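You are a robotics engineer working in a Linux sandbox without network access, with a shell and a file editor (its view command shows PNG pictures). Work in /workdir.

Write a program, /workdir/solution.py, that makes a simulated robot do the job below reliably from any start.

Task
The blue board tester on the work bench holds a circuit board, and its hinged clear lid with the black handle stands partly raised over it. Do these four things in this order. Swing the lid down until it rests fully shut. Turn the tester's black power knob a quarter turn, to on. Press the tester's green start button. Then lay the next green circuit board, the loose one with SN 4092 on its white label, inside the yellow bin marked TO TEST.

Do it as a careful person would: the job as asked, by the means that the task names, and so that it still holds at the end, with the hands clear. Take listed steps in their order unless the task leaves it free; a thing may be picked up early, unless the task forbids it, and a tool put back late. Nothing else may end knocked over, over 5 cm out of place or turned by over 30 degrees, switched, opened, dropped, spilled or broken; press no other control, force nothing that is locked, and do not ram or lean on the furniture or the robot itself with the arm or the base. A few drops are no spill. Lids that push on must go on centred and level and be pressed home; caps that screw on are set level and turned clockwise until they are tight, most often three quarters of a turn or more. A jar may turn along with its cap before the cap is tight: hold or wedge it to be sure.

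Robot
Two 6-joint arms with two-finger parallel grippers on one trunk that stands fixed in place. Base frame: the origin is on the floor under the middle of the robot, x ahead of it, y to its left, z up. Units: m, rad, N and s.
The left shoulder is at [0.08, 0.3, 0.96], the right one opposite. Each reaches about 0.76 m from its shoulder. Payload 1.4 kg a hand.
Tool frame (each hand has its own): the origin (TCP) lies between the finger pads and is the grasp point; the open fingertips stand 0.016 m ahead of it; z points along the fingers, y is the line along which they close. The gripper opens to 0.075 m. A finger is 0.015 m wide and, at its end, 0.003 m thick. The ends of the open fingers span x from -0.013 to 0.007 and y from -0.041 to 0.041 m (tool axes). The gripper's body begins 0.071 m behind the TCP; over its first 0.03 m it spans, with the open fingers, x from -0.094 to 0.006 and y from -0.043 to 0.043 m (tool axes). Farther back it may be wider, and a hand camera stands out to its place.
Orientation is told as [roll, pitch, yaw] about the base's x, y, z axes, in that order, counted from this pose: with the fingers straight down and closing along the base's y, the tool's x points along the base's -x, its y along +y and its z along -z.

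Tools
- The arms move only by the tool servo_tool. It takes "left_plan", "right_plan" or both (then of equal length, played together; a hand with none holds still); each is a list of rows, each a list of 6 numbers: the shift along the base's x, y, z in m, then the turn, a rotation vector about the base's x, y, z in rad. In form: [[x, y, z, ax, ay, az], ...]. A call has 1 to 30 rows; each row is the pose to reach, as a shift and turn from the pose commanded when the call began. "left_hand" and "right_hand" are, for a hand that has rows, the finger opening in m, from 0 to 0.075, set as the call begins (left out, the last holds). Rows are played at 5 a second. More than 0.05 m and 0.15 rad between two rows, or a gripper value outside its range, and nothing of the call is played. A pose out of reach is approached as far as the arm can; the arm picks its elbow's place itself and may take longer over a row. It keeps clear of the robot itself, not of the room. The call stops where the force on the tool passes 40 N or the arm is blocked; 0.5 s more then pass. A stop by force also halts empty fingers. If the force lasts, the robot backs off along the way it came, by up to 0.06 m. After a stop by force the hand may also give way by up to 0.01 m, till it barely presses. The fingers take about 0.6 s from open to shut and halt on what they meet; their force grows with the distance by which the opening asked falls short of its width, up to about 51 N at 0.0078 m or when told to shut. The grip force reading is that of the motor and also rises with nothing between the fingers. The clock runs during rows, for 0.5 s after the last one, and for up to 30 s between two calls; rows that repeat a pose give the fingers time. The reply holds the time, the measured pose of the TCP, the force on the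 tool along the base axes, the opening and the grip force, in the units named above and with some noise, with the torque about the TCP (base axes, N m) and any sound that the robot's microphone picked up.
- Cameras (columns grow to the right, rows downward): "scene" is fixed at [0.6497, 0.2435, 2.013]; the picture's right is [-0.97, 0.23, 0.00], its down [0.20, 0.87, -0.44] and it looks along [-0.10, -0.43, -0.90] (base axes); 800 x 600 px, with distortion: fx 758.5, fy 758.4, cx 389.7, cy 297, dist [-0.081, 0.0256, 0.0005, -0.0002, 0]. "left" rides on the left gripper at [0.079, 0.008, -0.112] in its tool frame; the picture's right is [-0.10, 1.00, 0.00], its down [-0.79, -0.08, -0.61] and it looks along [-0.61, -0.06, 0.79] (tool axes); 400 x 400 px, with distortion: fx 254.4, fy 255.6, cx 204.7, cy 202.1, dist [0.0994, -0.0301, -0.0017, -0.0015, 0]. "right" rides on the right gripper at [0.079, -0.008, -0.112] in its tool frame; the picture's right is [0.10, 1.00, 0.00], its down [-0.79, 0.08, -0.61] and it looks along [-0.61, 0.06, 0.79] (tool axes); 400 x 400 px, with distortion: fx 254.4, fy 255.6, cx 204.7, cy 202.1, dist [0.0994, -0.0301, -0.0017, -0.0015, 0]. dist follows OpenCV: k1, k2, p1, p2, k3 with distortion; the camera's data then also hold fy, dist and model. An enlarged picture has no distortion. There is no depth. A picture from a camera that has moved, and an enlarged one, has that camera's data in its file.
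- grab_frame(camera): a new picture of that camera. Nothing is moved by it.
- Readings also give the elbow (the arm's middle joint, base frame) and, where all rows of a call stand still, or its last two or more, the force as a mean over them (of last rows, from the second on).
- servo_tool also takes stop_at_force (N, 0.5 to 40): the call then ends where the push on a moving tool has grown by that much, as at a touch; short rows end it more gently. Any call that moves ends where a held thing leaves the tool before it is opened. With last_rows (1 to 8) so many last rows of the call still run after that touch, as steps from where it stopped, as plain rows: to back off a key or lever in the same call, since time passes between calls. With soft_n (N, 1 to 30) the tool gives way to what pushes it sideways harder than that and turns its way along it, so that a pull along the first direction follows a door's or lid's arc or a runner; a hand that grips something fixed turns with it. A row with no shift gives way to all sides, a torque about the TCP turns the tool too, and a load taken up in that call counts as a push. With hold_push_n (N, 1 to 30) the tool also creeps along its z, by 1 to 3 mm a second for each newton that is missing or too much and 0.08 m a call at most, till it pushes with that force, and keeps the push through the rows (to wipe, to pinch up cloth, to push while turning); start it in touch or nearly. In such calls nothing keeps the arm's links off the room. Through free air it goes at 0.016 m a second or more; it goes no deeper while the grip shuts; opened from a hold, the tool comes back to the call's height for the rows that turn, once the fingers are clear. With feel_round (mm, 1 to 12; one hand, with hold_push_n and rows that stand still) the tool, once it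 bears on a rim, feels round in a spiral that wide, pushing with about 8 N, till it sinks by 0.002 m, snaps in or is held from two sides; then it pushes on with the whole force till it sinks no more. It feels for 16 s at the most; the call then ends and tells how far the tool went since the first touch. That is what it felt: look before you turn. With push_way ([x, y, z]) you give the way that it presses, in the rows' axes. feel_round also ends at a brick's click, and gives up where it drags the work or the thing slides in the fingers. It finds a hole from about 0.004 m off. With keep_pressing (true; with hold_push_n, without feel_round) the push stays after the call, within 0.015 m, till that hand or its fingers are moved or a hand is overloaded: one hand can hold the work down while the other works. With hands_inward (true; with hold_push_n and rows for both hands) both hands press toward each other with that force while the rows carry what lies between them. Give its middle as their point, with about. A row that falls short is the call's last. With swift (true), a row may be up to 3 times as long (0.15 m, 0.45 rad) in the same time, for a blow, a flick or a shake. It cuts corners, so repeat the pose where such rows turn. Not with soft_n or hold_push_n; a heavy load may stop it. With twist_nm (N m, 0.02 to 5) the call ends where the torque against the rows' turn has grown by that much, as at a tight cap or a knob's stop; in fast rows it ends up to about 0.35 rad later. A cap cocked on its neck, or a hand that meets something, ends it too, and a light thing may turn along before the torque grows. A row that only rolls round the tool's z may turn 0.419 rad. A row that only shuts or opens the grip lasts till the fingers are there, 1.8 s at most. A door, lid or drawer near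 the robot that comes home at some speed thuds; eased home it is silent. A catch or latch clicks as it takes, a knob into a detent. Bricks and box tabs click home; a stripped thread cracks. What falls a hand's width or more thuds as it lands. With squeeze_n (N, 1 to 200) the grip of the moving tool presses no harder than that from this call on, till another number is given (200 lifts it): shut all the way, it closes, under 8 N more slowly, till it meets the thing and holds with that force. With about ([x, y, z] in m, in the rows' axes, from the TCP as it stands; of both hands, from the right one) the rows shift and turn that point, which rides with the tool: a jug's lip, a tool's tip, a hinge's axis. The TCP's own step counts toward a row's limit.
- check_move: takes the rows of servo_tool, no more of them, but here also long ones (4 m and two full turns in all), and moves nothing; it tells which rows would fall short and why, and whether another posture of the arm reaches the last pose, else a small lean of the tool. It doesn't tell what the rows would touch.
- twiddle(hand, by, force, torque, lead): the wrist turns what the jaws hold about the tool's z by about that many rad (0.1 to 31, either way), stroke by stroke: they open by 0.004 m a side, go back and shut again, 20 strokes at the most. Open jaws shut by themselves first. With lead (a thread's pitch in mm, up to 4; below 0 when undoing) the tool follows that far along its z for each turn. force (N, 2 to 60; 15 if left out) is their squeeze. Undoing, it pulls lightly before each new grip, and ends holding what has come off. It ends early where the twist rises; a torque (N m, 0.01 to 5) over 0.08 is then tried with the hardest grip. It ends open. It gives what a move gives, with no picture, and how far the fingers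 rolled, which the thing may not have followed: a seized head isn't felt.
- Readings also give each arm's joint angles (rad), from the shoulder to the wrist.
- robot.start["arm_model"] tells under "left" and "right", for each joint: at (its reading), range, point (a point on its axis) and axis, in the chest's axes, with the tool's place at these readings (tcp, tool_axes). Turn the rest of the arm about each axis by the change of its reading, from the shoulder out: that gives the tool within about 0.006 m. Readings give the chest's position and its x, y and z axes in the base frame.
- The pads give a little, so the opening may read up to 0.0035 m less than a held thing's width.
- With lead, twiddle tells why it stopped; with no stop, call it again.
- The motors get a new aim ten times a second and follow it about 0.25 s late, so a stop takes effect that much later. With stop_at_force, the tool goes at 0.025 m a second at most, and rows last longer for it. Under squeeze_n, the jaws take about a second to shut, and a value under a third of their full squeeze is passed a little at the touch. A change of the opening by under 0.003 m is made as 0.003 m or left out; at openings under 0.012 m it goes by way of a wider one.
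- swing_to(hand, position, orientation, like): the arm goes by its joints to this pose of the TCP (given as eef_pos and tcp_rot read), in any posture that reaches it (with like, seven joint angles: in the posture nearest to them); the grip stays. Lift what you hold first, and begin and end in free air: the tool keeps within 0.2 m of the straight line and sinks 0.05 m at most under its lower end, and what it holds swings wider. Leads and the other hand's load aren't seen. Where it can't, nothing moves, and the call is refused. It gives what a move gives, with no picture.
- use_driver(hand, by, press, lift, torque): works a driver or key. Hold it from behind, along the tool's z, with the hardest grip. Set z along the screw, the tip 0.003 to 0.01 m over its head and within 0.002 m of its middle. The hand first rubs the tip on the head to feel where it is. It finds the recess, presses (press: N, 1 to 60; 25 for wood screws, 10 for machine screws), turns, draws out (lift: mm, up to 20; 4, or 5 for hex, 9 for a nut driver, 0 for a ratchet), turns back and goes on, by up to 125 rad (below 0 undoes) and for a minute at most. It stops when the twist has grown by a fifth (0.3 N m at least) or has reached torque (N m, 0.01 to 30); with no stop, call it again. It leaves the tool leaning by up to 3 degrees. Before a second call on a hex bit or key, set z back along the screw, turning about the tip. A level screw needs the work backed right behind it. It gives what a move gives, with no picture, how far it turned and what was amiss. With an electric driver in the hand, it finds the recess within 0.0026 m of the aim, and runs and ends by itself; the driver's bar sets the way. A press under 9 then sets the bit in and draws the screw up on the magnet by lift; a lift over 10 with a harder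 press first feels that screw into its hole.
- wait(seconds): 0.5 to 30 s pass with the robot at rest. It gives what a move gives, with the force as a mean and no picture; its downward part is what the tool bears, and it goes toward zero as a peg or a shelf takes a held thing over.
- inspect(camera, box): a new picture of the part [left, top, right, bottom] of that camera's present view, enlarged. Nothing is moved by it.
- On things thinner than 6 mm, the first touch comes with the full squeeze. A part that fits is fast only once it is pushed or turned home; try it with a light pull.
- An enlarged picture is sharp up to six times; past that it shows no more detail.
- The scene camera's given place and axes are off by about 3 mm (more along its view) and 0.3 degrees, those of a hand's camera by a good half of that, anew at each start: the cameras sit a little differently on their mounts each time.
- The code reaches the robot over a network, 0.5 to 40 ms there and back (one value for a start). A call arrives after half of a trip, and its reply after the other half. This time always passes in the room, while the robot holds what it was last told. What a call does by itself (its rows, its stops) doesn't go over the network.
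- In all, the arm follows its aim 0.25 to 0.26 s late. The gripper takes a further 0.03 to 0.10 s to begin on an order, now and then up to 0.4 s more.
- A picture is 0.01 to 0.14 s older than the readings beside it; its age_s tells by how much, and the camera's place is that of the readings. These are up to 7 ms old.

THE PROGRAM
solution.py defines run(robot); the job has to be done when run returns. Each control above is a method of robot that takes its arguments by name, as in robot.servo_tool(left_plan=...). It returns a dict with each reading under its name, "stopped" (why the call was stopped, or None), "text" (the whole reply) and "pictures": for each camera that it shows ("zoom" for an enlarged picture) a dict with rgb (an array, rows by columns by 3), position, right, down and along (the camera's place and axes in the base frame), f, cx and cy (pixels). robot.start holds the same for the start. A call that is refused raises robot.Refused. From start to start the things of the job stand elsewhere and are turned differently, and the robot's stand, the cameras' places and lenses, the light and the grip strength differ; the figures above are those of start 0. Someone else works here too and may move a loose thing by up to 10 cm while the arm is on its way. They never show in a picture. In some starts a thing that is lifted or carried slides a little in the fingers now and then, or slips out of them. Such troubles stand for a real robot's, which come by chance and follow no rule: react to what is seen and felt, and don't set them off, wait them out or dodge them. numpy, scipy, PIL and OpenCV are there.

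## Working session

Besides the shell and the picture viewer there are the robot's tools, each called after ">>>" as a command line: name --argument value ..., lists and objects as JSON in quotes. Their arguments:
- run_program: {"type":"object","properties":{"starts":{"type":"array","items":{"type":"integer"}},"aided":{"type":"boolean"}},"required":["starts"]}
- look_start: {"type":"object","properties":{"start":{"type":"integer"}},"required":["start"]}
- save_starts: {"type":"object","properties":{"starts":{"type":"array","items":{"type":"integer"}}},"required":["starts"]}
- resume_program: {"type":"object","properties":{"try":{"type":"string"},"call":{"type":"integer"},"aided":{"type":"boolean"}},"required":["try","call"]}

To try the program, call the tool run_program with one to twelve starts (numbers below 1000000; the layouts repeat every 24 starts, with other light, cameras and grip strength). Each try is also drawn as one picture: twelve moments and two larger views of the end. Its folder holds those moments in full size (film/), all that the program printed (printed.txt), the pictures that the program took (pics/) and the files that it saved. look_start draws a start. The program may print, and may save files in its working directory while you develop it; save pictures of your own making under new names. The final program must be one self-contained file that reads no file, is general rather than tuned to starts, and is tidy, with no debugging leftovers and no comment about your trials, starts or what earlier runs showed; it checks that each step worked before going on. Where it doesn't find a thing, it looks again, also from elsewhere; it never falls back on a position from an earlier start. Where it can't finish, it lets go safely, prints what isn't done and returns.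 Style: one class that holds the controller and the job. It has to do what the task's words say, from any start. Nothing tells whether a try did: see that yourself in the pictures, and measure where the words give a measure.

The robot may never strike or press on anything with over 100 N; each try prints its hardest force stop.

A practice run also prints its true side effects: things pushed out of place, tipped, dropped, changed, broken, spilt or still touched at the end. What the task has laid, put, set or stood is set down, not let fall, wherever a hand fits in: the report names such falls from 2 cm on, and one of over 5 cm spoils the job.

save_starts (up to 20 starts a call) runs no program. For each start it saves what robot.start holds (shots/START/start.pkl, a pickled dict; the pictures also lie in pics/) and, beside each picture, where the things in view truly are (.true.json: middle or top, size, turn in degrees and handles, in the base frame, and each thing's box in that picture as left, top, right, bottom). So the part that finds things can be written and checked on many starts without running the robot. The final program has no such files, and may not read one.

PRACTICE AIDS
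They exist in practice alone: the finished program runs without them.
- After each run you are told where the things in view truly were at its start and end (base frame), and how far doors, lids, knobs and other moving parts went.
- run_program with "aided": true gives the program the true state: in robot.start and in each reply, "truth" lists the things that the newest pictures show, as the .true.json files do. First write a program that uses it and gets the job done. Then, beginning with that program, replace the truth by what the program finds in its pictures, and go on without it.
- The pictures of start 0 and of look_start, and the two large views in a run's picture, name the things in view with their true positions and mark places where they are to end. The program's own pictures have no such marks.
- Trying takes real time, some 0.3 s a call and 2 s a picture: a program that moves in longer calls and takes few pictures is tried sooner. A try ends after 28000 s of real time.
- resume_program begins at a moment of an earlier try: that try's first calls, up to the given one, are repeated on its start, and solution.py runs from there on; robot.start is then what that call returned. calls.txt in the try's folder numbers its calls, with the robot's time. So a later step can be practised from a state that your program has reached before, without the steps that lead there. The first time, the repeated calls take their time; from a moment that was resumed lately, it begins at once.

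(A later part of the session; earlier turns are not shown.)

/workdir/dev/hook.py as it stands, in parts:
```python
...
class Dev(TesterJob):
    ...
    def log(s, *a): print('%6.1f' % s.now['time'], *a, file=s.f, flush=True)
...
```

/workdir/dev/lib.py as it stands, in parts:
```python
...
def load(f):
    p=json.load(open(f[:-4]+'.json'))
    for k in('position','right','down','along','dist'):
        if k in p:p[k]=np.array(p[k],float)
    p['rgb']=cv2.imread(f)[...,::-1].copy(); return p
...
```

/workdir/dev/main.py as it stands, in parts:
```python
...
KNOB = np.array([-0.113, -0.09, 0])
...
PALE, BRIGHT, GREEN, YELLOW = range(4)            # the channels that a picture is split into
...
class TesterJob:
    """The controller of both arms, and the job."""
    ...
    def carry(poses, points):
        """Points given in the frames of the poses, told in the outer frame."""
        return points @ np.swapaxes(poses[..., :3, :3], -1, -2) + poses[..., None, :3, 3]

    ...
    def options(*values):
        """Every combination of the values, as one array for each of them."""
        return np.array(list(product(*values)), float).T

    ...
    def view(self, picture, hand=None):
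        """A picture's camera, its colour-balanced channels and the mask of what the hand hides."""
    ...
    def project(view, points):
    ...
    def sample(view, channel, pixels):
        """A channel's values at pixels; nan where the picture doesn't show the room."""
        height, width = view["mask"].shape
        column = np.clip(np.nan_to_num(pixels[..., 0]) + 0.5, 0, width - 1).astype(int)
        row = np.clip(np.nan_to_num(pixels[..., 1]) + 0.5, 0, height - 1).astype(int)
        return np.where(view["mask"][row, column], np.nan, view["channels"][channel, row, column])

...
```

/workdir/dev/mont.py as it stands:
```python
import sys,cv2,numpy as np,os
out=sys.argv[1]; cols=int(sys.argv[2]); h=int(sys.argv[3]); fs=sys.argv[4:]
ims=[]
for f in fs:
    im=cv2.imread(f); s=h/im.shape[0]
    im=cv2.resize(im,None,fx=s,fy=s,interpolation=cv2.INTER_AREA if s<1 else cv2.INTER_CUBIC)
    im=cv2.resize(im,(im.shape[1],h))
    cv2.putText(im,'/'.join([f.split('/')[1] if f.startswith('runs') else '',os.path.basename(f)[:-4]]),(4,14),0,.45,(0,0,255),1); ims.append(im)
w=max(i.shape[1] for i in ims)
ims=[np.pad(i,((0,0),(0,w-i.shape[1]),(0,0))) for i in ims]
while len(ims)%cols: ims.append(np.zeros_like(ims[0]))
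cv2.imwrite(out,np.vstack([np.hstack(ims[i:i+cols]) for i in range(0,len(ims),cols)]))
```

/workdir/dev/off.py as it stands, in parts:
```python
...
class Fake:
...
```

>>> run_program --starts '[5532,11209,12322,2203,6647,8864,10,2,4,6]' --aided true

```text
start 5532: the program ran to its end; ended at 233 s after 124 calls; force stops 0; side effects: none; picture: runs/023_start5532/film.png
truly, at the start (base frame, m): tester lid middle [0.812, 0.15, 1.056], turned to 35.0 degrees (shut 0.0, open 100.0); tester power switch middle [0.647, 0.06, 0.966], turned to 0.0 degrees (shut 0.0, open 90.0); green start button middle [0.645, 0.24, 0.961], slid to -0.0 (shut 0.0, open 0.004); circuit board middle [0.372, -0.02, 0.887], turned -87.0 degrees; test bin top [0.525, -0.06, 0.884], turned 91.0 degrees; to test bin middle [0.525, -0.06, 0.91], turned 91.0 degrees; circuit board middle [0.668, -0.198, 0.918], turned 179.0 degrees
truly, at the end (base frame, m): tester lid middle [0.793, 0.15, 0.998], turned to 0.0 degrees (shut 0.0, open 100.0); tester power switch middle [0.647, 0.06, 0.966], turned to 89.3 degrees (shut 0.0, open 90.0); green start button middle [0.645, 0.24, 0.961], slid to -0.0 (shut 0.0, open 0.004); circuit board middle [0.372, -0.02, 0.887], turned -87.0 degrees; test bin top [0.525, -0.06, 0.884], turned 91.0 degrees; white near button middle [0.394, -0.73, 0.904], slid to -0.0 (shut 0.0, open 0.004); black far button middle [0.394, -0.78, 0.904], slid to -0.0 (shut 0.0, open 0.004); drive switch middle [0.495, -0.735, 0.909], turned to 0.0 degrees (shut 0.0, open 90.0)
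truly, parts that move: tester lid turns from 0 (shut) to 100 (open) degrees: 35 at the start, -0 to 35 on the way, 0 at the end; tester power switch turns from 0 (shut) to 90 (open) degrees: 0 at the start, 0 to 90 on the way, 89.3 at the end; green start button slides from 0 (shut) to 4 (open) mm: -0 at the start, -0 to -0 on the way, -0 at the end; yellow read button slides from 0 (shut) to 4 (open) mm: -0 at the start, -0 to -0 on the way, -0 at the end; white near button slides from 0 (shut) to 4 (open) mm: -0 at the start, -0 to -0 on the way, -0 at the end; black far button slides from 0 (shut) to 4 (open) mm: -0 at the start, -0 to -0 on the way, -0 at the end; drive switch turns from 0 (shut) to 90 (open) degrees: 0 at the start, 0 to 0 on the way, 0 at the end
Not done: turn the power knob on; press the start button; lay the board in the bin.
sim 233 s real 398 s

start 11209: the program ran to its end; ended at 160 s after 94 calls; force stops 0; side effects: none; picture: runs/023_start11209/film.png
truly, at the start (base frame, m): tester lid middle [0.812, 0.15, 1.056], turned to 35.0 degrees (shut 0.0, open 100.0); tester power switch middle [0.647, 0.06, 0.966], turned to 0.0 degrees (shut 0.0, open 90.0); green start button middle [0.645, 0.24, 0.961], slid to -0.0 (shut 0.0, open 0.004); circuit board middle [0.473, 0.091, 0.887], turned 18.0 degrees; test bin top [0.446, -0.207, 0.884], turned -22.0 degrees; to test bin middle [0.446, -0.207, 0.91], turned -22.0 degrees; white near button middle [0.394, -0.73, 0.904], slid to -0.0 (shut 0.0, open 0.004); circuit board middle [0.668, -0.422, 0.918], turned -180.0 degrees; circuit board middle [0.668, -0.31, 0.918], turned 180.0 degrees; drive switch middle [0.495, -0.735, 0.909], turned to 0.0 degrees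 (shut 0.0, open 90.0); circuit board middle [0.668, -0.534, 0.918], turned -180.0 degrees; black far button middle [0.394, -0.78, 0.904], slid to -0.0 (shut 0.0, open 0.004); circuit board middle [0.668, -0.198, 0.918], turned 179.0 degrees
truly, at the end (base frame, m): tester lid middle [0.793, 0.15, 0.998], turned to -0.0 degrees (shut 0.0, open 100.0); tester power switch middle [0.647, 0.06, 0.966], turned to 89.9 degrees (shut 0.0, open 90.0); green start button middle [0.645, 0.24, 0.961], slid to -0.0 (shut 0.0, open 0.004); circuit board middle [0.473, -0.208, 0.891], turned 67.0 degrees; test bin top [0.446, -0.207, 0.884], turned -22.0 degrees; white near button middle [0.394, -0.73, 0.904], slid to -0.0 (shut 0.0, open 0.004); black far button middle [0.394, -0.78, 0.904], slid to -0.0 (shut 0.0, open 0.004); to test bin middle [0.446, -0.207, 0.91], turned -22.0 degrees; drive switch middle [0.495, -0.735, 0.909], turned to 0.0 degrees (shut 0.0, open 90.0); clamp switch middle [0.495, -0.81, 0.909], turned to 0.0 degrees (shut 0.0, open 90.0)
truly, parts that move: tester lid turns from 0 (shut) to 100 (open) degrees: 35 at the start, -0 to 35 on the way, -0 at the end; tester power switch turns from 0 (shut) to 90 (open) degrees: 0 at the start, 0 to 90 on the way, 89.9 at the end; green start button slides from 0 (shut) to 4 (open) mm: -0 at the start, -0 to 4 on the way, -0 at the end; white near button slides from 0 (shut) to 4 (open) mm: -0 at the start, -0 to -0 on the way, -0 at the end; drive switch turns from 0 (shut) to 90 (open) degrees: 0 at the start, 0 to 0 on the way, 0 at the end; black far button slides from 0 (shut) to 4 (open) mm: -0 at the start, -0 to -0 on the way, -0 at the end; clamp switch turns from 0 (shut) to 90 (open) degrees: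 0 at the start, 0 to 0 on the way, 0 at the end; yellow read button slides from 0 (shut) to 4 (open) mm: -0 at the start, -0 to -0 on the way, -0 at the end
sim 160 s real 348 s

start 12322: the program ran to its end; ended at 184 s after 109 calls; force stops 0; side effects: none; picture: runs/023_start12322/film.png
truly, at the start (base frame, m): tester lid middle [0.812, 0.15, 1.056], turned to 35.0 degrees (shut 0.0, open 100.0); tester power switch middle [0.647, 0.06, 0.966], turned to 0.0 degrees (shut 0.0, open 90.0); green start button middle [0.645, 0.24, 0.961], slid to -0.0 (shut 0.0, open 0.004); circuit board middle [0.379, 0.255, 0.887], turned -24.0 degrees; test bin top [0.455, -0.076, 0.884], turned -173.0 degrees; to test bin middle [0.455, -0.076, 0.91], turned -173.0 degrees; circuit board middle [0.668, -0.198, 0.918], turned 179.0 degrees; circuit board middle [0.668, -0.31, 0.918], turned 180.0 degrees; circuit board middle [0.668, -0.422, 0.918], turned -180.0 degrees
truly, at the end (base frame, m): tester lid middle [0.793, 0.15, 0.998], turned to 0.0 degrees (shut 0.0, open 100.0); tester power switch middle [0.647, 0.06, 0.966], turned to 89.5 degrees (shut 0.0, open 90.0); green start button middle [0.645, 0.24, 0.961], slid to -0.0 (shut 0.0, open 0.004); circuit board middle [0.438, -0.102, 0.891], turned -81.0 degrees; test bin top [0.455, -0.076, 0.884], turned -173.0 degrees; white near button middle [0.394, -0.73, 0.904], slid to -0.0 (shut 0.0, open 0.004); black far button middle [0.394, -0.78, 0.904], slid to -0.0 (shut 0.0, open 0.004); drive switch middle [0.495, -0.735, 0.909], turned to 0.0 degrees (shut 0.0, open 90.0); clamp switch middle [0.495, -0.81, 0.909], turned to 0.0 degrees (shut 0.0, open 90.0)
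truly, parts that move: tester lid turns from 0 (shut) to 100 (open) degrees: 35 at the start, -0 to 35 on the way, 0 at the end; tester power switch turns from 0 (shut) to 90 (open) degrees: 0 at the start, 0 to 89.5 on the way, 89.5 at the end; green start button slides from 0 (shut) to 4 (open) mm: -0 at the start, -0 to 4 on the way, -0 at the end; drive switch turns from 0 (shut) to 90 (open) degrees: 0 at the start, 0 to 0 on the way, 0 at the end; clamp switch turns from 0 (shut) to 90 (open) degrees: 0 at the start, 0 to 0 on the way, 0 at the end; white near button slides from 0 (shut) to 4 (open) mm: -0 at the start, -0 to -0 on the way, -0 at the end; black far button slides from 0 (shut) to 4 (open) mm: -0 at the start, -0 to -0 on the way, -0 at the end
sim 184 s real 408 s

start 2203: the program ran to its end; ended at 183 s after 108 calls; force stops 0; side effects: none; picture: runs/023_start2203/film.png
truly, at the start (base frame, m): tester lid middle [0.812, -0.1, 1.056], turned to 35.0 degrees (shut 0.0, open 100.0); tester power switch middle [0.647, -0.19, 0.966], turned to 0.0 degrees (shut 0.0, open 90.0); green start button middle [0.645, -0.01, 0.961], slid to -0.0 (shut 0.0, open 0.004); circuit board middle [0.374, -0.186, 0.887], turned 136.0 degrees; test bin top [0.423, -0.493, 0.884], turned 151.0 degrees; to test bin middle [0.423, -0.493, 0.91], turned 151.0 degrees; passed bin middle [0.68, 0.4, 0.91], turned -180.0 degrees; circuit board middle [0.668, -0.448, 0.918], turned 179.0 degrees; yellow read button middle [0.745, 0.272, 0.914], slid to -0.0 (shut 0.0, open 0.004)
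truly, at the end (base frame, m): tester lid middle [0.793, -0.1, 0.998], turned to -0.0 degrees (shut 0.0, open 100.0); tester power switch middle [0.647, -0.19, 0.966], turned to 90.0 degrees (shut 0.0, open 90.0); green start button middle [0.645, -0.01, 0.961], slid to -0.0 (shut 0.0, open 0.004); circuit board middle [0.441, -0.493, 0.891], turned 60.0 degrees; test bin top [0.423, -0.493, 0.884], turned 151.0 degrees; to test bin middle [0.423, -0.493, 0.91], turned 151.0 degrees
truly, parts that move: tester lid turns from 0 (shut) to 100 (open) degrees: 35 at the start, -0 to 35 on the way, -0 at the end; tester power switch turns from 0 (shut) to 90 (open) degrees: 0 at the start, 0 to 90 on the way, 90 at the end; green start button slides from 0 (shut) to 4 (open) mm: -0 at the start, -0 to 4 on the way, -0 at the end; yellow read button slides from 0 (shut) to 4 (open) mm: -0 at the start, -0 to -0 on the way, -0 at the end
sim 182 s real 370 s

start 6647: the program ran to its end; ended at 168 s after 96 calls; force stops 0; side effects: none; picture: runs/023_start6647/film.png
truly, at the start (base frame, m): tester lid middle [0.812, -0.1, 1.056], turned to 35.0 degrees (shut 0.0, open 100.0); tester power switch middle [0.647, -0.19, 0.966], turned to 0.0 degrees (shut 0.0, open 90.0); green start button middle [0.645, -0.01, 0.961], slid to -0.0 (shut 0.0, open 0.004); circuit board middle [0.54, -0.002, 0.887], turned 119.0 degrees; test bin top [0.414, -0.184, 0.884], turned 48.0 degrees; to test bin middle [0.414, -0.184, 0.91], turned 48.0 degrees; circuit board middle [0.668, -0.448, 0.918], turned 179.0 degrees; passed bin middle [0.68, 0.4, 0.91], turned -180.0 degrees; circuit board middle [0.668, -0.56, 0.918], turned 180.0 degrees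; yellow read button middle [0.745, 0.272, 0.914], slid to -0.0 (shut 0.0, open 0.004)
truly, at the end (base frame, m): tester lid middle [0.793, -0.1, 0.998], turned to -0.0 degrees (shut 0.0, open 100.0); tester power switch middle [0.647, -0.19, 0.966], turned to 90.0 degrees (shut 0.0, open 90.0); green start button middle [0.645, -0.01, 0.961], slid to -0.0 (shut 0.0, open 0.004); circuit board middle [0.418, -0.19, 0.891], turned 128.0 degrees; test bin top [0.414, -0.184, 0.884], turned 48.0 degrees; to test bin middle [0.414, -0.184, 0.91], turned 48.0 degrees
truly, parts that move: tester lid turns from 0 (shut) to 100 (open) degrees: 35 at the start, -0 to 35 on the way, -0 at the end; tester power switch turns from 0 (shut) to 90 (open) degrees: 0 at the start, 0 to 90 on the way, 90 at the end; green start button slides from 0 (shut) to 4 (open) mm: -0 at the start, -0 to 4 on the way, -0 at the end; yellow read button slides from 0 (shut) to 4 (open) mm: -0 at the start, -0 to -0 on the way, -0 at the end
sim 168 s real 306 s

start 8864: the program ran to its end; ended at 158 s after 93 calls; force stops 0; side effects: none; picture: runs/023_start8864/film.png
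truly, at the start (base frame, m): tester lid middle [0.812, -0.25, 1.056], turned to 35.0 degrees (shut 0.0, open 100.0); tester power switch middle [0.647, -0.34, 0.966], turned to 0.0 degrees (shut 0.0, open 90.0); green start button middle [0.645, -0.16, 0.961], slid to -0.0 (shut 0.0, open 0.004); circuit board middle [0.482, 0.104, 0.887], turned -73.0 degrees; test bin top [0.492, -0.138, 0.884], turned -16.0 degrees; to test bin middle [0.492, -0.138, 0.91], turned -16.0 degrees; passed bin middle [0.68, 0.25, 0.91], turned -180.0 degrees; rework bin middle [0.68, 0.385, 0.91], turned -180.0 degrees
truly, at the end (base frame, m): tester lid middle [0.793, -0.25, 0.998], turned to 0.0 degrees (shut 0.0, open 100.0); tester power switch middle [0.647, -0.34, 0.966], turned to 90.0 degrees (shut 0.0, open 90.0); green start button middle [0.645, -0.16, 0.961], slid to -0.0 (shut 0.0, open 0.004); circuit board middle [0.513, -0.137, 0.891], turned -16.0 degrees; test bin top [0.492, -0.138, 0.884], turned -16.0 degrees
truly, parts that move: tester lid turns from 0 (shut) to 100 (open) degrees: 35 at the start, -0 to 35 on the way, 0 at the end; tester power switch turns from 0 (shut) to 90 (open) degrees: 0 at the start, 0 to 90 on the way, 90 at the end; green start button slides from 0 (shut) to 4 (open) mm: -0 at the start, -0 to 4 on the way, -0 at the end; yellow read button slides from 0 (shut) to 4 (open) mm: -0 at the start, -0 to -0 on the way, -0 at the end
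sim 157 s real 342 s

start 10: the program ran to its end; ended at 189 s after 110 calls; force stops 0; side effects: none; picture: runs/023_start10/film.png
truly, at the start (base frame, m): tester lid middle [0.812, 0.15, 1.056], turned to 35.0 degrees (shut 0.0, open 100.0); tester power switch middle [0.647, 0.06, 0.966], turned to 0.0 degrees (shut 0.0, open 90.0); green start button middle [0.645, 0.24, 0.961], slid to -0.0 (shut 0.0, open 0.004); circuit board middle [0.379, 0.255, 0.887], turned -24.0 degrees; test bin top [0.455, -0.076, 0.884], turned -173.0 degrees; to test bin middle [0.455, -0.076, 0.91], turned -173.0 degrees; circuit board middle [0.668, -0.198, 0.918], turned 179.0 degrees; circuit board middle [0.668, -0.31, 0.918], turned 180.0 degrees; circuit board middle [0.668, -0.422, 0.918], turned -180.0 degrees
truly, at the end (base frame, m): tester lid middle [0.793, 0.15, 0.998], turned to 0.0 degrees (shut 0.0, open 100.0); tester power switch middle [0.647, 0.06, 0.966], turned to 90.0 degrees (shut 0.0, open 90.0); green start button middle [0.645, 0.24, 0.961], slid to -0.0 (shut 0.0, open 0.004); circuit board middle [0.44, -0.097, 0.891], turned -82.0 degrees; test bin top [0.455, -0.076, 0.884], turned -173.0 degrees; white near button middle [0.394, -0.73, 0.904], slid to -0.0 (shut 0.0, open 0.004); black far button middle [0.394, -0.78, 0.904], slid to -0.0 (shut 0.0, open 0.004); drive switch middle [0.495, -0.735, 0.909], turned to 0.0 degrees (shut 0.0, open 90.0); clamp switch middle [0.495, -0.81, 0.909], turned to 0.0 degrees (shut 0.0, open 90.0)
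truly, parts that move: tester lid turns from 0 (shut) to 100 (open) degrees: 35 at the start, -0 to 35 on the way, 0 at the end; tester power switch turns from 0 (shut) to 90 (open) degrees: 0 at the start, 0 to 90 on the way, 90 at the end; green start button slides from 0 (shut) to 4 (open) mm: -0 at the start, -0 to 4 on the way, -0 at the end; yellow read button slides from 0 (shut) to 4 (open) mm: -0 at the start, -0 to -0 on the way, -0 at the end; white near button slides from 0 (shut) to 4 (open) mm: -0 at the start, -0 to -0 on the way, -0 at the end; black far button slides from 0 (shut) to 4 (open) mm: -0 at the start, -0 to -0 on the way, -0 at the end; drive switch turns from 0 (shut) to 90 (open) degrees: 0 at the start, 0 to 0 on the way, 0 at the end; clamp switch turns from 0 (shut) to 90 (open) degrees: 0 at the start, 0 to 0 on the way, 0 at the end
sim 188 s real 381 s

start 2: the program ran to its end; ended at 176 s after 100 calls; force stops 0; side effects: none; picture: runs/023_start2/film.png
truly, at the start (base frame, m): tester lid middle [0.812, -0.15, 1.056], turned to 35.0 degrees (shut 0.0, open 100.0); tester power switch middle [0.647, -0.24, 0.966], turned to 0.0 degrees (shut 0.0, open 90.0); green start button middle [0.645, -0.06, 0.961], slid to -0.0 (shut 0.0, open 0.004); circuit board middle [0.464, 0.135, 0.887], turned -140.0 degrees; test bin top [0.447, -0.153, 0.884], turned 14.0 degrees; to test bin middle [0.447, -0.153, 0.91], turned 14.0 degrees; passed bin middle [0.68, 0.35, 0.91], turned -180.0 degrees; circuit board middle [0.668, -0.498, 0.918], turned 179.0 degrees; yellow read button middle [0.745, 0.222, 0.914], slid to -0.0 (shut 0.0, open 0.004); rework bin middle [0.68, 0.485, 0.91], turned -180.0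 degrees
truly, at the end (base frame, m): tester lid middle [0.793, -0.15, 0.998], turned to 0.0 degrees (shut 0.0, open 100.0); tester power switch middle [0.647, -0.24, 0.966], turned to 90.0 degrees (shut 0.0, open 90.0); green start button middle [0.645, -0.06, 0.961], slid to -0.0 (shut 0.0, open 0.004); circuit board middle [0.445, -0.158, 0.891], turned -76.0 degrees; test bin top [0.447, -0.153, 0.884], turned 14.0 degrees; to test bin middle [0.447, -0.153, 0.91], turned 14.0 degrees
truly, parts that move: tester lid turns from 0 (shut) to 100 (open) degrees: 35 at the start, -0 to 35 on the way, 0 at the end; tester power switch turns from 0 (shut) to 90 (open) degrees: 0 at the start, 0 to 90 on the way, 90 at the end; green start button slides from 0 (shut) to 4 (open) mm: -0 at the start, -0 to 4 on the way, -0 at the end; yellow read button slides from 0 (shut) to 4 (open) mm: -0 at the start, -0 to -0 on the way, -0 at the end
sim 175 s real 332 s

start 4: the program ran to its end; ended at 165 s after 99 calls; force stops 0; side effects: none; picture: runs/023_start4/film.png
truly, at the start (base frame, m): tester lid middle [0.812, 0.15, 1.056], turned to 35.0 degrees (shut 0.0, open 100.0); tester power switch middle [0.647, 0.06, 0.966], turned to 0.0 degrees (shut 0.0, open 90.0); green start button middle [0.645, 0.24, 0.961], slid to -0.0 (shut 0.0, open 0.004); circuit board middle [0.472, 0.261, 0.887], turned 67.0 degrees; test bin top [0.495, -0.008, 0.884], turned 122.0 degrees; to test bin middle [0.495, -0.008, 0.91], turned 122.0 degrees; circuit board middle [0.668, -0.198, 0.918], turned 179.0 degrees; circuit board middle [0.668, -0.31, 0.918], turned 180.0 degrees; circuit board middle [0.668, -0.422, 0.918], turned -180.0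 degrees
truly, at the end (base frame, m): tester lid middle [0.793, 0.15, 0.998], turned to 0.0 degrees (shut 0.0, open 100.0); tester power switch middle [0.647, 0.06, 0.966], turned to 89.9 degrees (shut 0.0, open 90.0); green start button middle [0.645, 0.24, 0.961], slid to -0.0 (shut 0.0, open 0.004); circuit board middle [0.508, -0.026, 0.891], turned 20.0 degrees; test bin top [0.495, -0.008, 0.884], turned 122.0 degrees; white near button middle [0.394, -0.73, 0.904], slid to -0.0 (shut 0.0, open 0.004); black far button middle [0.394, -0.78, 0.904], slid to -0.0 (shut 0.0, open 0.004); drive switch middle [0.495, -0.735, 0.909], turned to 0.0 degrees (shut 0.0, open 90.0); clamp switch middle [0.495, -0.81, 0.909], turned to 0.0 degrees (shut 0.0, open 90.0)
truly, parts that move: tester lid turns from 0 (shut) to 100 (open) degrees: 35 at the start, -0 to 35 on the way, 0 at the end; tester power switch turns from 0 (shut) to 90 (open) degrees: 0 at the start, 0 to 89.9 on the way, 89.9 at the end; green start button slides from 0 (shut) to 4 (open) mm: -0 at the start, -0 to 4 on the way, -0 at the end; yellow read button slides from 0 (shut) to 4 (open) mm: -0 at the start, -0 to -0 on the way, -0 at the end; white near button slides from 0 (shut) to 4 (open) mm: -0 at the start, -0 to -0 on the way, -0 at the end; black far button slides from 0 (shut) to 4 (open) mm: -0 at the start, -0 to -0 on the way, -0 at the end; drive switch turns from 0 (shut) to 90 (open) degrees: 0 at the start, 0 to 0 on the way, 0 at the end; clamp switch turns from 0 (shut) to 90 (open) degrees: 0 at the start, 0 to 0 on the way, 0 at the end
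sim 165 s real 347 s

start 6: the program ran to its end; ended at 155 s after 93 calls; force stops 0; side effects: none; picture: runs/023_start6/film.png
truly, at the start (base frame, m): tester lid middle [0.812, 0.15, 1.056], turned to 35.0 degrees (shut 0.0, open 100.0); tester power switch middle [0.647, 0.06, 0.966], turned to 0.0 degrees (shut 0.0, open 90.0); green start button middle [0.645, 0.24, 0.961], slid to -0.0 (shut 0.0, open 0.004); circuit board middle [0.445, 0.292, 0.887], turned -160.0 degrees; test bin top [0.398, 0.083, 0.884], turned 65.0 degrees; to test bin middle [0.398, 0.083, 0.91], turned 65.0 degrees; circuit board middle [0.668, -0.198, 0.918], turned 179.0 degrees; circuit board middle [0.668, -0.31, 0.918], turned 180.0 degrees; circuit board middle [0.668, -0.422, 0.918], turned -180.0 degrees
truly, at the end (base frame, m): tester lid middle [0.793, 0.15, 0.998], turned to 0.0 degrees (shut 0.0, open 100.0); tester power switch middle [0.647, 0.06, 0.966], turned to 90.0 degrees (shut 0.0, open 90.0); green start button middle [0.645, 0.24, 0.961], slid to -0.0 (shut 0.0, open 0.004); circuit board middle [0.413, 0.094, 0.891], turned 154.0 degrees; test bin top [0.398, 0.083, 0.884], turned 65.0 degrees; white near button middle [0.394, -0.73, 0.904], slid to -0.0 (shut 0.0, open 0.004); black far button middle [0.394, -0.78, 0.904], slid to -0.0 (shut 0.0, open 0.004); drive switch middle [0.495, -0.735, 0.909], turned to 0.0 degrees (shut 0.0, open 90.0); to test bin middle [0.398, 0.083, 0.91], turned 65.0 degrees; clamp switch middle [0.495, -0.81, 0.909], turned to 0.0 degrees (shut 0.0, open 90.0)
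truly, parts that move: tester lid turns from 0 (shut) to 100 (open) degrees: 35 at the start, -0 to 35 on the way, 0 at the end; tester power switch turns from 0 (shut) to 90 (open) degrees: 0 at the start, 0 to 90 on the way, 90 at the end; green start button slides from 0 (shut) to 4 (open) mm: -0 at the start, -0 to 4 on the way, -0 at the end; yellow read button slides from 0 (shut) to 4 (open) mm: -0 at the start, -0 to -0 on the way, -0 at the end; white near button slides from 0 (shut) to 4 (open) mm: -0 at the start, -0 to -0 on the way, -0 at the end; black far button slides from 0 (shut) to 4 (open) mm: -0 at the start, -0 to -0 on the way, -0 at the end; drive switch turns from 0 (shut) to 90 (open) degrees: 0 at the start, 0 to 0 on the way, 0 at the end; clamp switch turns from 0 (shut) to 90 (open) degrees: 0 at the start, 0 to 0 on the way, 0 at the end
sim 154 s real 282 s
```

```bash
cd /workdir; grep -E "ANGLE|DISPLAY|click" runs/023_start5532/log.txt | cut -c1-200; ls runs/023_start5532 | tr '\n' ' '; ls runs/023_start5532/pics | tr '\n' ' '
```

```text
  13.6   ANGLE 3 lid 34.5 score 0.38
  22.4   ANGLE 5 lid 34.5 score 0.72
  37.2 l shut_lid/achieve n 19 p [ 725.5  137.9 1043.5] err [ 4.5 -1.0 14.2] r2.8 F [ 7 -1  3] gap 0.0 click   (-0.0, 0.0, -0.0, [0.372, -0.02, 0.887], -87.0, 0)
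  44.2   ANGLE 7 lid 0.0 score 2.07
  44.2   ANGLE 8 handle -0.5 score 1.30
  44.2   ANGLE 9 pointer 2.0 score 2.97
  44.2   DISPLAY 0.00 
  78.2 l turn_knob/achieve n 6 p [634.2  54.4 987.4] err [-4.4 -4.1  3.6] r1.5 F [-5  0 -2] gap 14.3 click   (0.0, 88.5, -0.0, [0.372, -0.02, 0.887], -87.0, 0)
  87.8   ANGLE 13 pointer 92.0 score 2.97
  87.8   DISPLAY 0.03 
 119.4   ANGLE 17 pointer 88.0 score 2.99
 119.4   DISPLAY 0.02 
 164.1   ANGLE 21 pointer 92.0 score 2.95
 164.1   DISPLAY 0.03 
 194.7   ANGLE 25 pointer 92.0 score 2.95
 194.7   DISPLAY 0.03 
 226.4   ANGLE 29 pointer 88.0 score 2.98
 226.4   DISPLAY 0.02 
calls.txt film film.png fit_01.pkl fit_01_tester.jpg fit_02.pkl fit_02_bin.jpg fit_03_lid.jpg fit_04.pkl fit_04_tester.jpg fit_05_lid.jpg fit_06.pkl fit_06_tester.jpg fit_07_lid.jpg fit_08_handle.jpg fit_09_pointer.jpg fit_10.pkl fit_10_tester.jpg fit_11.pkl fit_11_tester.jpg fit_12.pkl fit_12_tester.jpg fit_13_pointer.jpg fit_14.pkl fit_14_tester.jpg fit_15.pkl fit_15_tester.jpg fit_16.pkl fit_16_tester.jpg fit_17_pointer.jpg fit_18.pkl fit_18_tester.jpg fit_19.pkl fit_19_tester.jpg fit_20.pkl fit_20_tester.jpg fit_21_pointer.jpg fit_22.pkl fit_22_tester.jpg fit_23.pkl fit_23_tester.jpg fit_24.pkl fit_24_tester.jpg fit_25_pointer.jpg fit_26.pkl fit_26_tester.jpg fit_27.pkl fit_27_tester.jpg fit_28.pkl fit_28_tester.jpg fit_29_pointer.jpg log.txt pics printed.txt solution.py 000_left.json 000_left.png 000_right.json 000_right.png 000_scene.json 000_scene.png 009_scene.json 009_scene.png 010_zoom.json 010_zoom.png 011_scene.json 011_scene.png 012_zoom.json 012_zoom.png 013_zoom.json 013_zoom.png 017_left.json 017_left.png 018_left.json 018_left.png 019_zoom.json 019_zoom.png 030_left.json 030_left.png 031_left.json 031_left.png 032_zoom.json 032_zoom.png 033_zoom.json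 033_zoom.png 041_left.json 041_left.png 043_left.json 043_left.png 059_left.json 059_left.png 060_zoom.json 060_zoom.png 065_left.json 065_left.png 067_left.json 067_left.png 079_left.json 079_left.png 080_zoom.json 080_zoom.png 087_left.json 087_left.png 092_left.json 092_left.png 109_left.json 109_left.png 110_zoom.json 110_zoom.png 115_left.json 115_left.png 117_left.json 117_left.png 128_left.json 128_left.png 129_zoom.json 129_zoom.png 135_left.json 135_left.png 137_left.json 137_left.png 147_left.json 147_left.png 148_zoom.json 148_zoom.png 
```

```bash
cd /workdir; python3 dev/mont.py dev/m.png 3 500 runs/023_start5532/pics/033_zoom.png runs/023_start5532/pics/060_zoom.png runs/023_start5532/pics/059_left.png; for d in runs/01[4-9]_* runs/02[1-9]_*; do [ -f $d/log.txt ] && echo -n "${d#runs/}: $(grep DISPLAY $d/log.txt | awk '{printf "%s%s ",$3,($5?"/"$5:"")}'); "; done
```

```text
014_start10: 0.00 0.26 0.26 0.17/0.28 ; 014_start12: 0.00 0.25 0.25 0.20/0.29 ; 014_start13: 0.00 0.24 0.24 0.22/0.29 ; 014_start14: 0.00 0.26 0.26 0.21/0.29 ; 014_start4: 0.00 0.24 0.24 0.21/0.29 ; 014_start5: 0.00 0.25 0.25 0.21/0.28 ; 014_start6: 0.00 0.25 0.25 0.21/0.28 ; 014_start7: 0.00 0.26 0.26 0.20/0.30 ; 014_start8: 0.00 0.25 0.25 0.20/0.28 ; 014_start9: 0.00 0.25 0.25 0.17/0.27 ; 015_start16: 0.00 0.26 0.26 0.20/0.29 ; 015_start18: 0.00 0.25 0.25 0.21/0.29 ; 015_start19: ; 015_start20: ; 015_start21: 0.00 0.14 0.14 0.12/0.18 ; 015_start23: ; 015_start24: 0.00 0.25 0.25 0.21/0.29 ; 015_start37: 0.00 0.25 0.25 0.21/0.28 ; 016_start25: 0.00 0.24 0.24 0.19/0.29 ; 016_start26: 0.00 0.24 0.24 0.19/0.29 ; 016_start27: 0.00 0.25 0.25 0.21/0.28 ; 016_start28: 0.00 0.24 0.24 0.21/0.28 ; 016_start29: 0.00 0.25 0.25 0.22/0.29 ; 016_start30: 0.00 0.24 0.24 0.21/0.28 ; 016_start31: 0.00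 0.24 0.24 0.20/0.28 ; 016_start32: 0.00 0.25 0.24 0.21/0.28 ; 016_start33: 0.00 0.25 0.25 0.19/0.29 ; 016_start43: 0.00 0.25 0.25 0.22/0.28 ; 016_start44: 0.00 0.24 0.24 0.19/0.29 ; 016_start47: 0.00 0.25 0.24 0.22/0.29 ; 017_start0: ; 017_start1: 0.00 0.25 0.25 0.22/0.28 ; 017_start10: 0.00 0.26 0.26 0.21/0.29 ; 017_start13: 0.00 0.24 0.24 0.21/0.29 ; 017_start14: 0.00 0.26 0.26 0.21/0.29 ; 017_start2: 0.00 0.25 0.25 0.21/0.29 ; 017_start20: 0.00 0.23 0.23 0.19/0.28 ; 017_start4: 0.00 0.24 0.24 0.21/0.29 ; 017_start5: 0.00 0.25 0.25 0.21/0.28 ; 017_start7: 0.00 0.00 0.26 0.26 0.20/0.30 ; 018_start0: 0.00 0.25 0.25 0.20/0.29 ; 018_start1: 0.00 0.24 0.25 0.21/0.28 ; 018_start10: 0.00 0.26 0.26 0.21/0.29 ; 018_start15: 0.00 0.26 0.26 0.21/0.29 ; 018_start18: 0.00 0.25 0.25 0.22/0.29 ; 018_start2: 0.00 0.25 0.25 0.21/0.29 ; 018_start20: 0.00 0.24 0.24 0.19/0.28 ; 018_start3: 0.00 0.26 0.26 0.21/0.29 ; 019_start34: 0.00 0.25 0.25 0.20/0.29 ; 019_start35: 0.00 0.26 0.26 0.20/0.29 ; 019_start36: 0.00 0.24 0.24 0.20/0.28 ; 019_start38: 0.00 0.25 0.25 0.21/0.29 ; 019_start39: 0.00 0.26 0.26 0.21/0.29 ; 019_start40: 0.00 0.25 0.25 0.21/0.28 ; 019_start41: 0.00 0.25 0.25 0.21/0.29 ; 019_start42: 0.00 0.24 0.24 0.20/0.28 ; 019_start45: 0.00 0.26 0.26 0.21/0.30 ; 019_start46: 0.00 0.24 0.24 0.19/0.28 ; 019_start48: 0.00 0.25 0.25 0.22/0.29 ; 019_start49: 0.00 0.25 0.25 0.20/0.29 ; 021_start11209: 0.00 0.24 0.24 0.21/0.27 ; 021_start12322: 0.00 0.25 0.25 0.21/0.28 ; 021_start5532: 0.00 0.00 0.00 0.00 0.00 0.00 ; 023_start10: 0.00 0.26 0.26 0.21/0.29 ; 023_start11209: 0.00 0.24 0.24 0.21/0.27 ; 023_start12322: 0.00 0.25 0.25 0.20/0.28 ; 023_start2: 0.00 0.25 0.25 0.21/0.29 ; 023_start2203: 0.00 0.25 0.26 0.20/0.29 ; 023_start4: 0.00 0.24 0.24 0.21/0.29 ; 023_start5532: 0.00 0.03 0.02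 0.03 0.03 0.02 ; 023_start6: 0.00 0.25 0.25 0.21/0.28 ; 023_start6647: 0.00 0.25 0.25 0.19/0.29 ; 023_start8864: 0.00 0.25 0.25 0.20/0.28 ; 
```

View /workdir/dev/m.png

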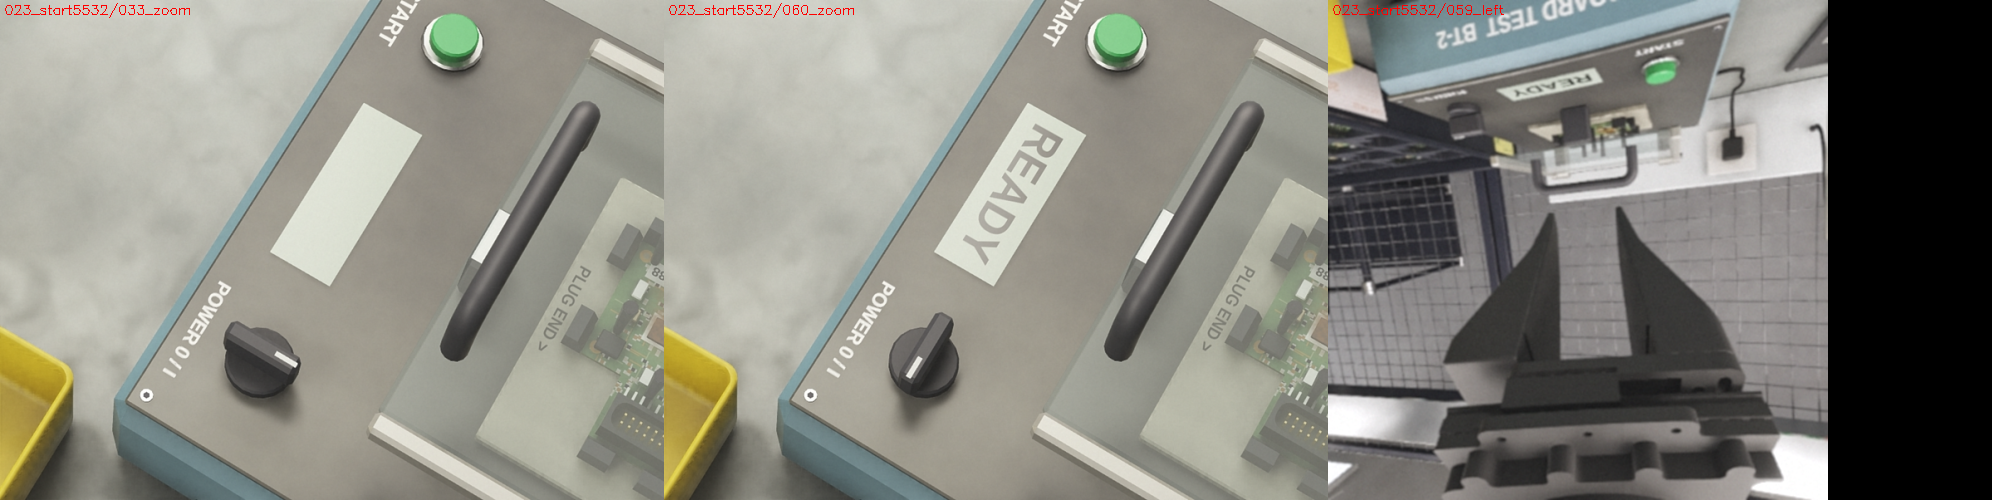

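```bash
cd /workdir/dev; cat > v13.py <<'E'
from off import *
import glob,re,os,json
from scipy.ndimage import grey_closing
J=TesterJob(Fake(0)); ims=[]; res=[]
for d in sorted(glob.glob('../runs/01[4-9]_*'))+sorted(glob.glob('../runs/02[1-9]_*')):
    if not os.path.exists(d+'/log.txt') or not os.path.exists(d+'/fit_02.pkl'): continue
    J.things=pickle.load(open(d+'/fit_02.pkl','rb'))['things']
    if 'tester' not in J.things: continue
    T=J.things['tester']; row=[]
    for f in sorted(glob.glob(d+'/pics/*_zoom.json')):
        p=json.load(open(f)); p['rgb']=cv2.imread(f[:-4]+'png')[...,::-1]
        c=J.carry(T,KNOB[None]*[1,.3,1])[0]; w=c-np.array(p['position']); 
        if np.degrees(np.arccos(w@p['along']/np.linalg.norm(w)))>40: continue
        v=J.view(p); u=J.project(v,c)
        if np.linalg.norm(u-np.array(p['rgb'].shape[1::-1])/2)>25: continue
        screen = J.options(np.linspace(-0.131, -0.109, 20), np.linspace(-0.039, 0.039, 70), [0])
        L=J.sample(v,BRIGHT,J.project(v,J.carry(T,screen.T))).reshape(20,70)
        r=L/grey_closing(L,9); row.append(r)
    if row:
        res.append((d[8:],[(round(float(np.percentile(r,1)),2),round(float((r<.88).mean()),2)) for r in row],[round(float(((a<.88)!=(b<.88)).mean()),2) for a,b in zip(row,row[1:])]))
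blank=[r[1][0] for r in res]; print('blank worst',min(b[0] for b in blank),max(b[1] for b in blank))
for r in res:
    if len(r[1])!=4 or r[1][1][0]>.55 or r[1][0][0]<.94 or r[2][1]>.02 or r[2][2]<.25: print(r)
print(len(res)); print(res[-1])
E
python3 v13.py
```

```text
blank worst 0.55 0.14
('017_start7', [(0.99, 0.0), (0.99, 0.0), (0.26, 0.3), (0.26, 0.3), (0.27, 0.24)], [0.0, 0.3, 0.0, 0.32])
('018_start1', [(0.55, 0.14), (0.27, 0.39), (0.27, 0.39), (0.27, 0.36)], [0.25, 0.0, 0.25])
('021_start5532', [(0.99, 0.0), (0.99, 0.0), (0.99, 0.0), (0.99, 0.0), (0.99, 0.0), (0.99, 0.0)], [0.0, 0.0, 0.0, 0.0, 0.0])
('023_start5532', [(0.99, 0.0), (0.69, 0.26), (0.69, 0.26), (0.69, 0.26), (0.69, 0.26), (0.69, 0.26)], [0.26, 0.0, 0.0, 0.0, 0.0])
68
('023_start8864', [(0.99, 0.0), (0.33, 0.28), (0.33, 0.28), (0.33, 0.24)], [0.28, 0.0, 0.3])
```

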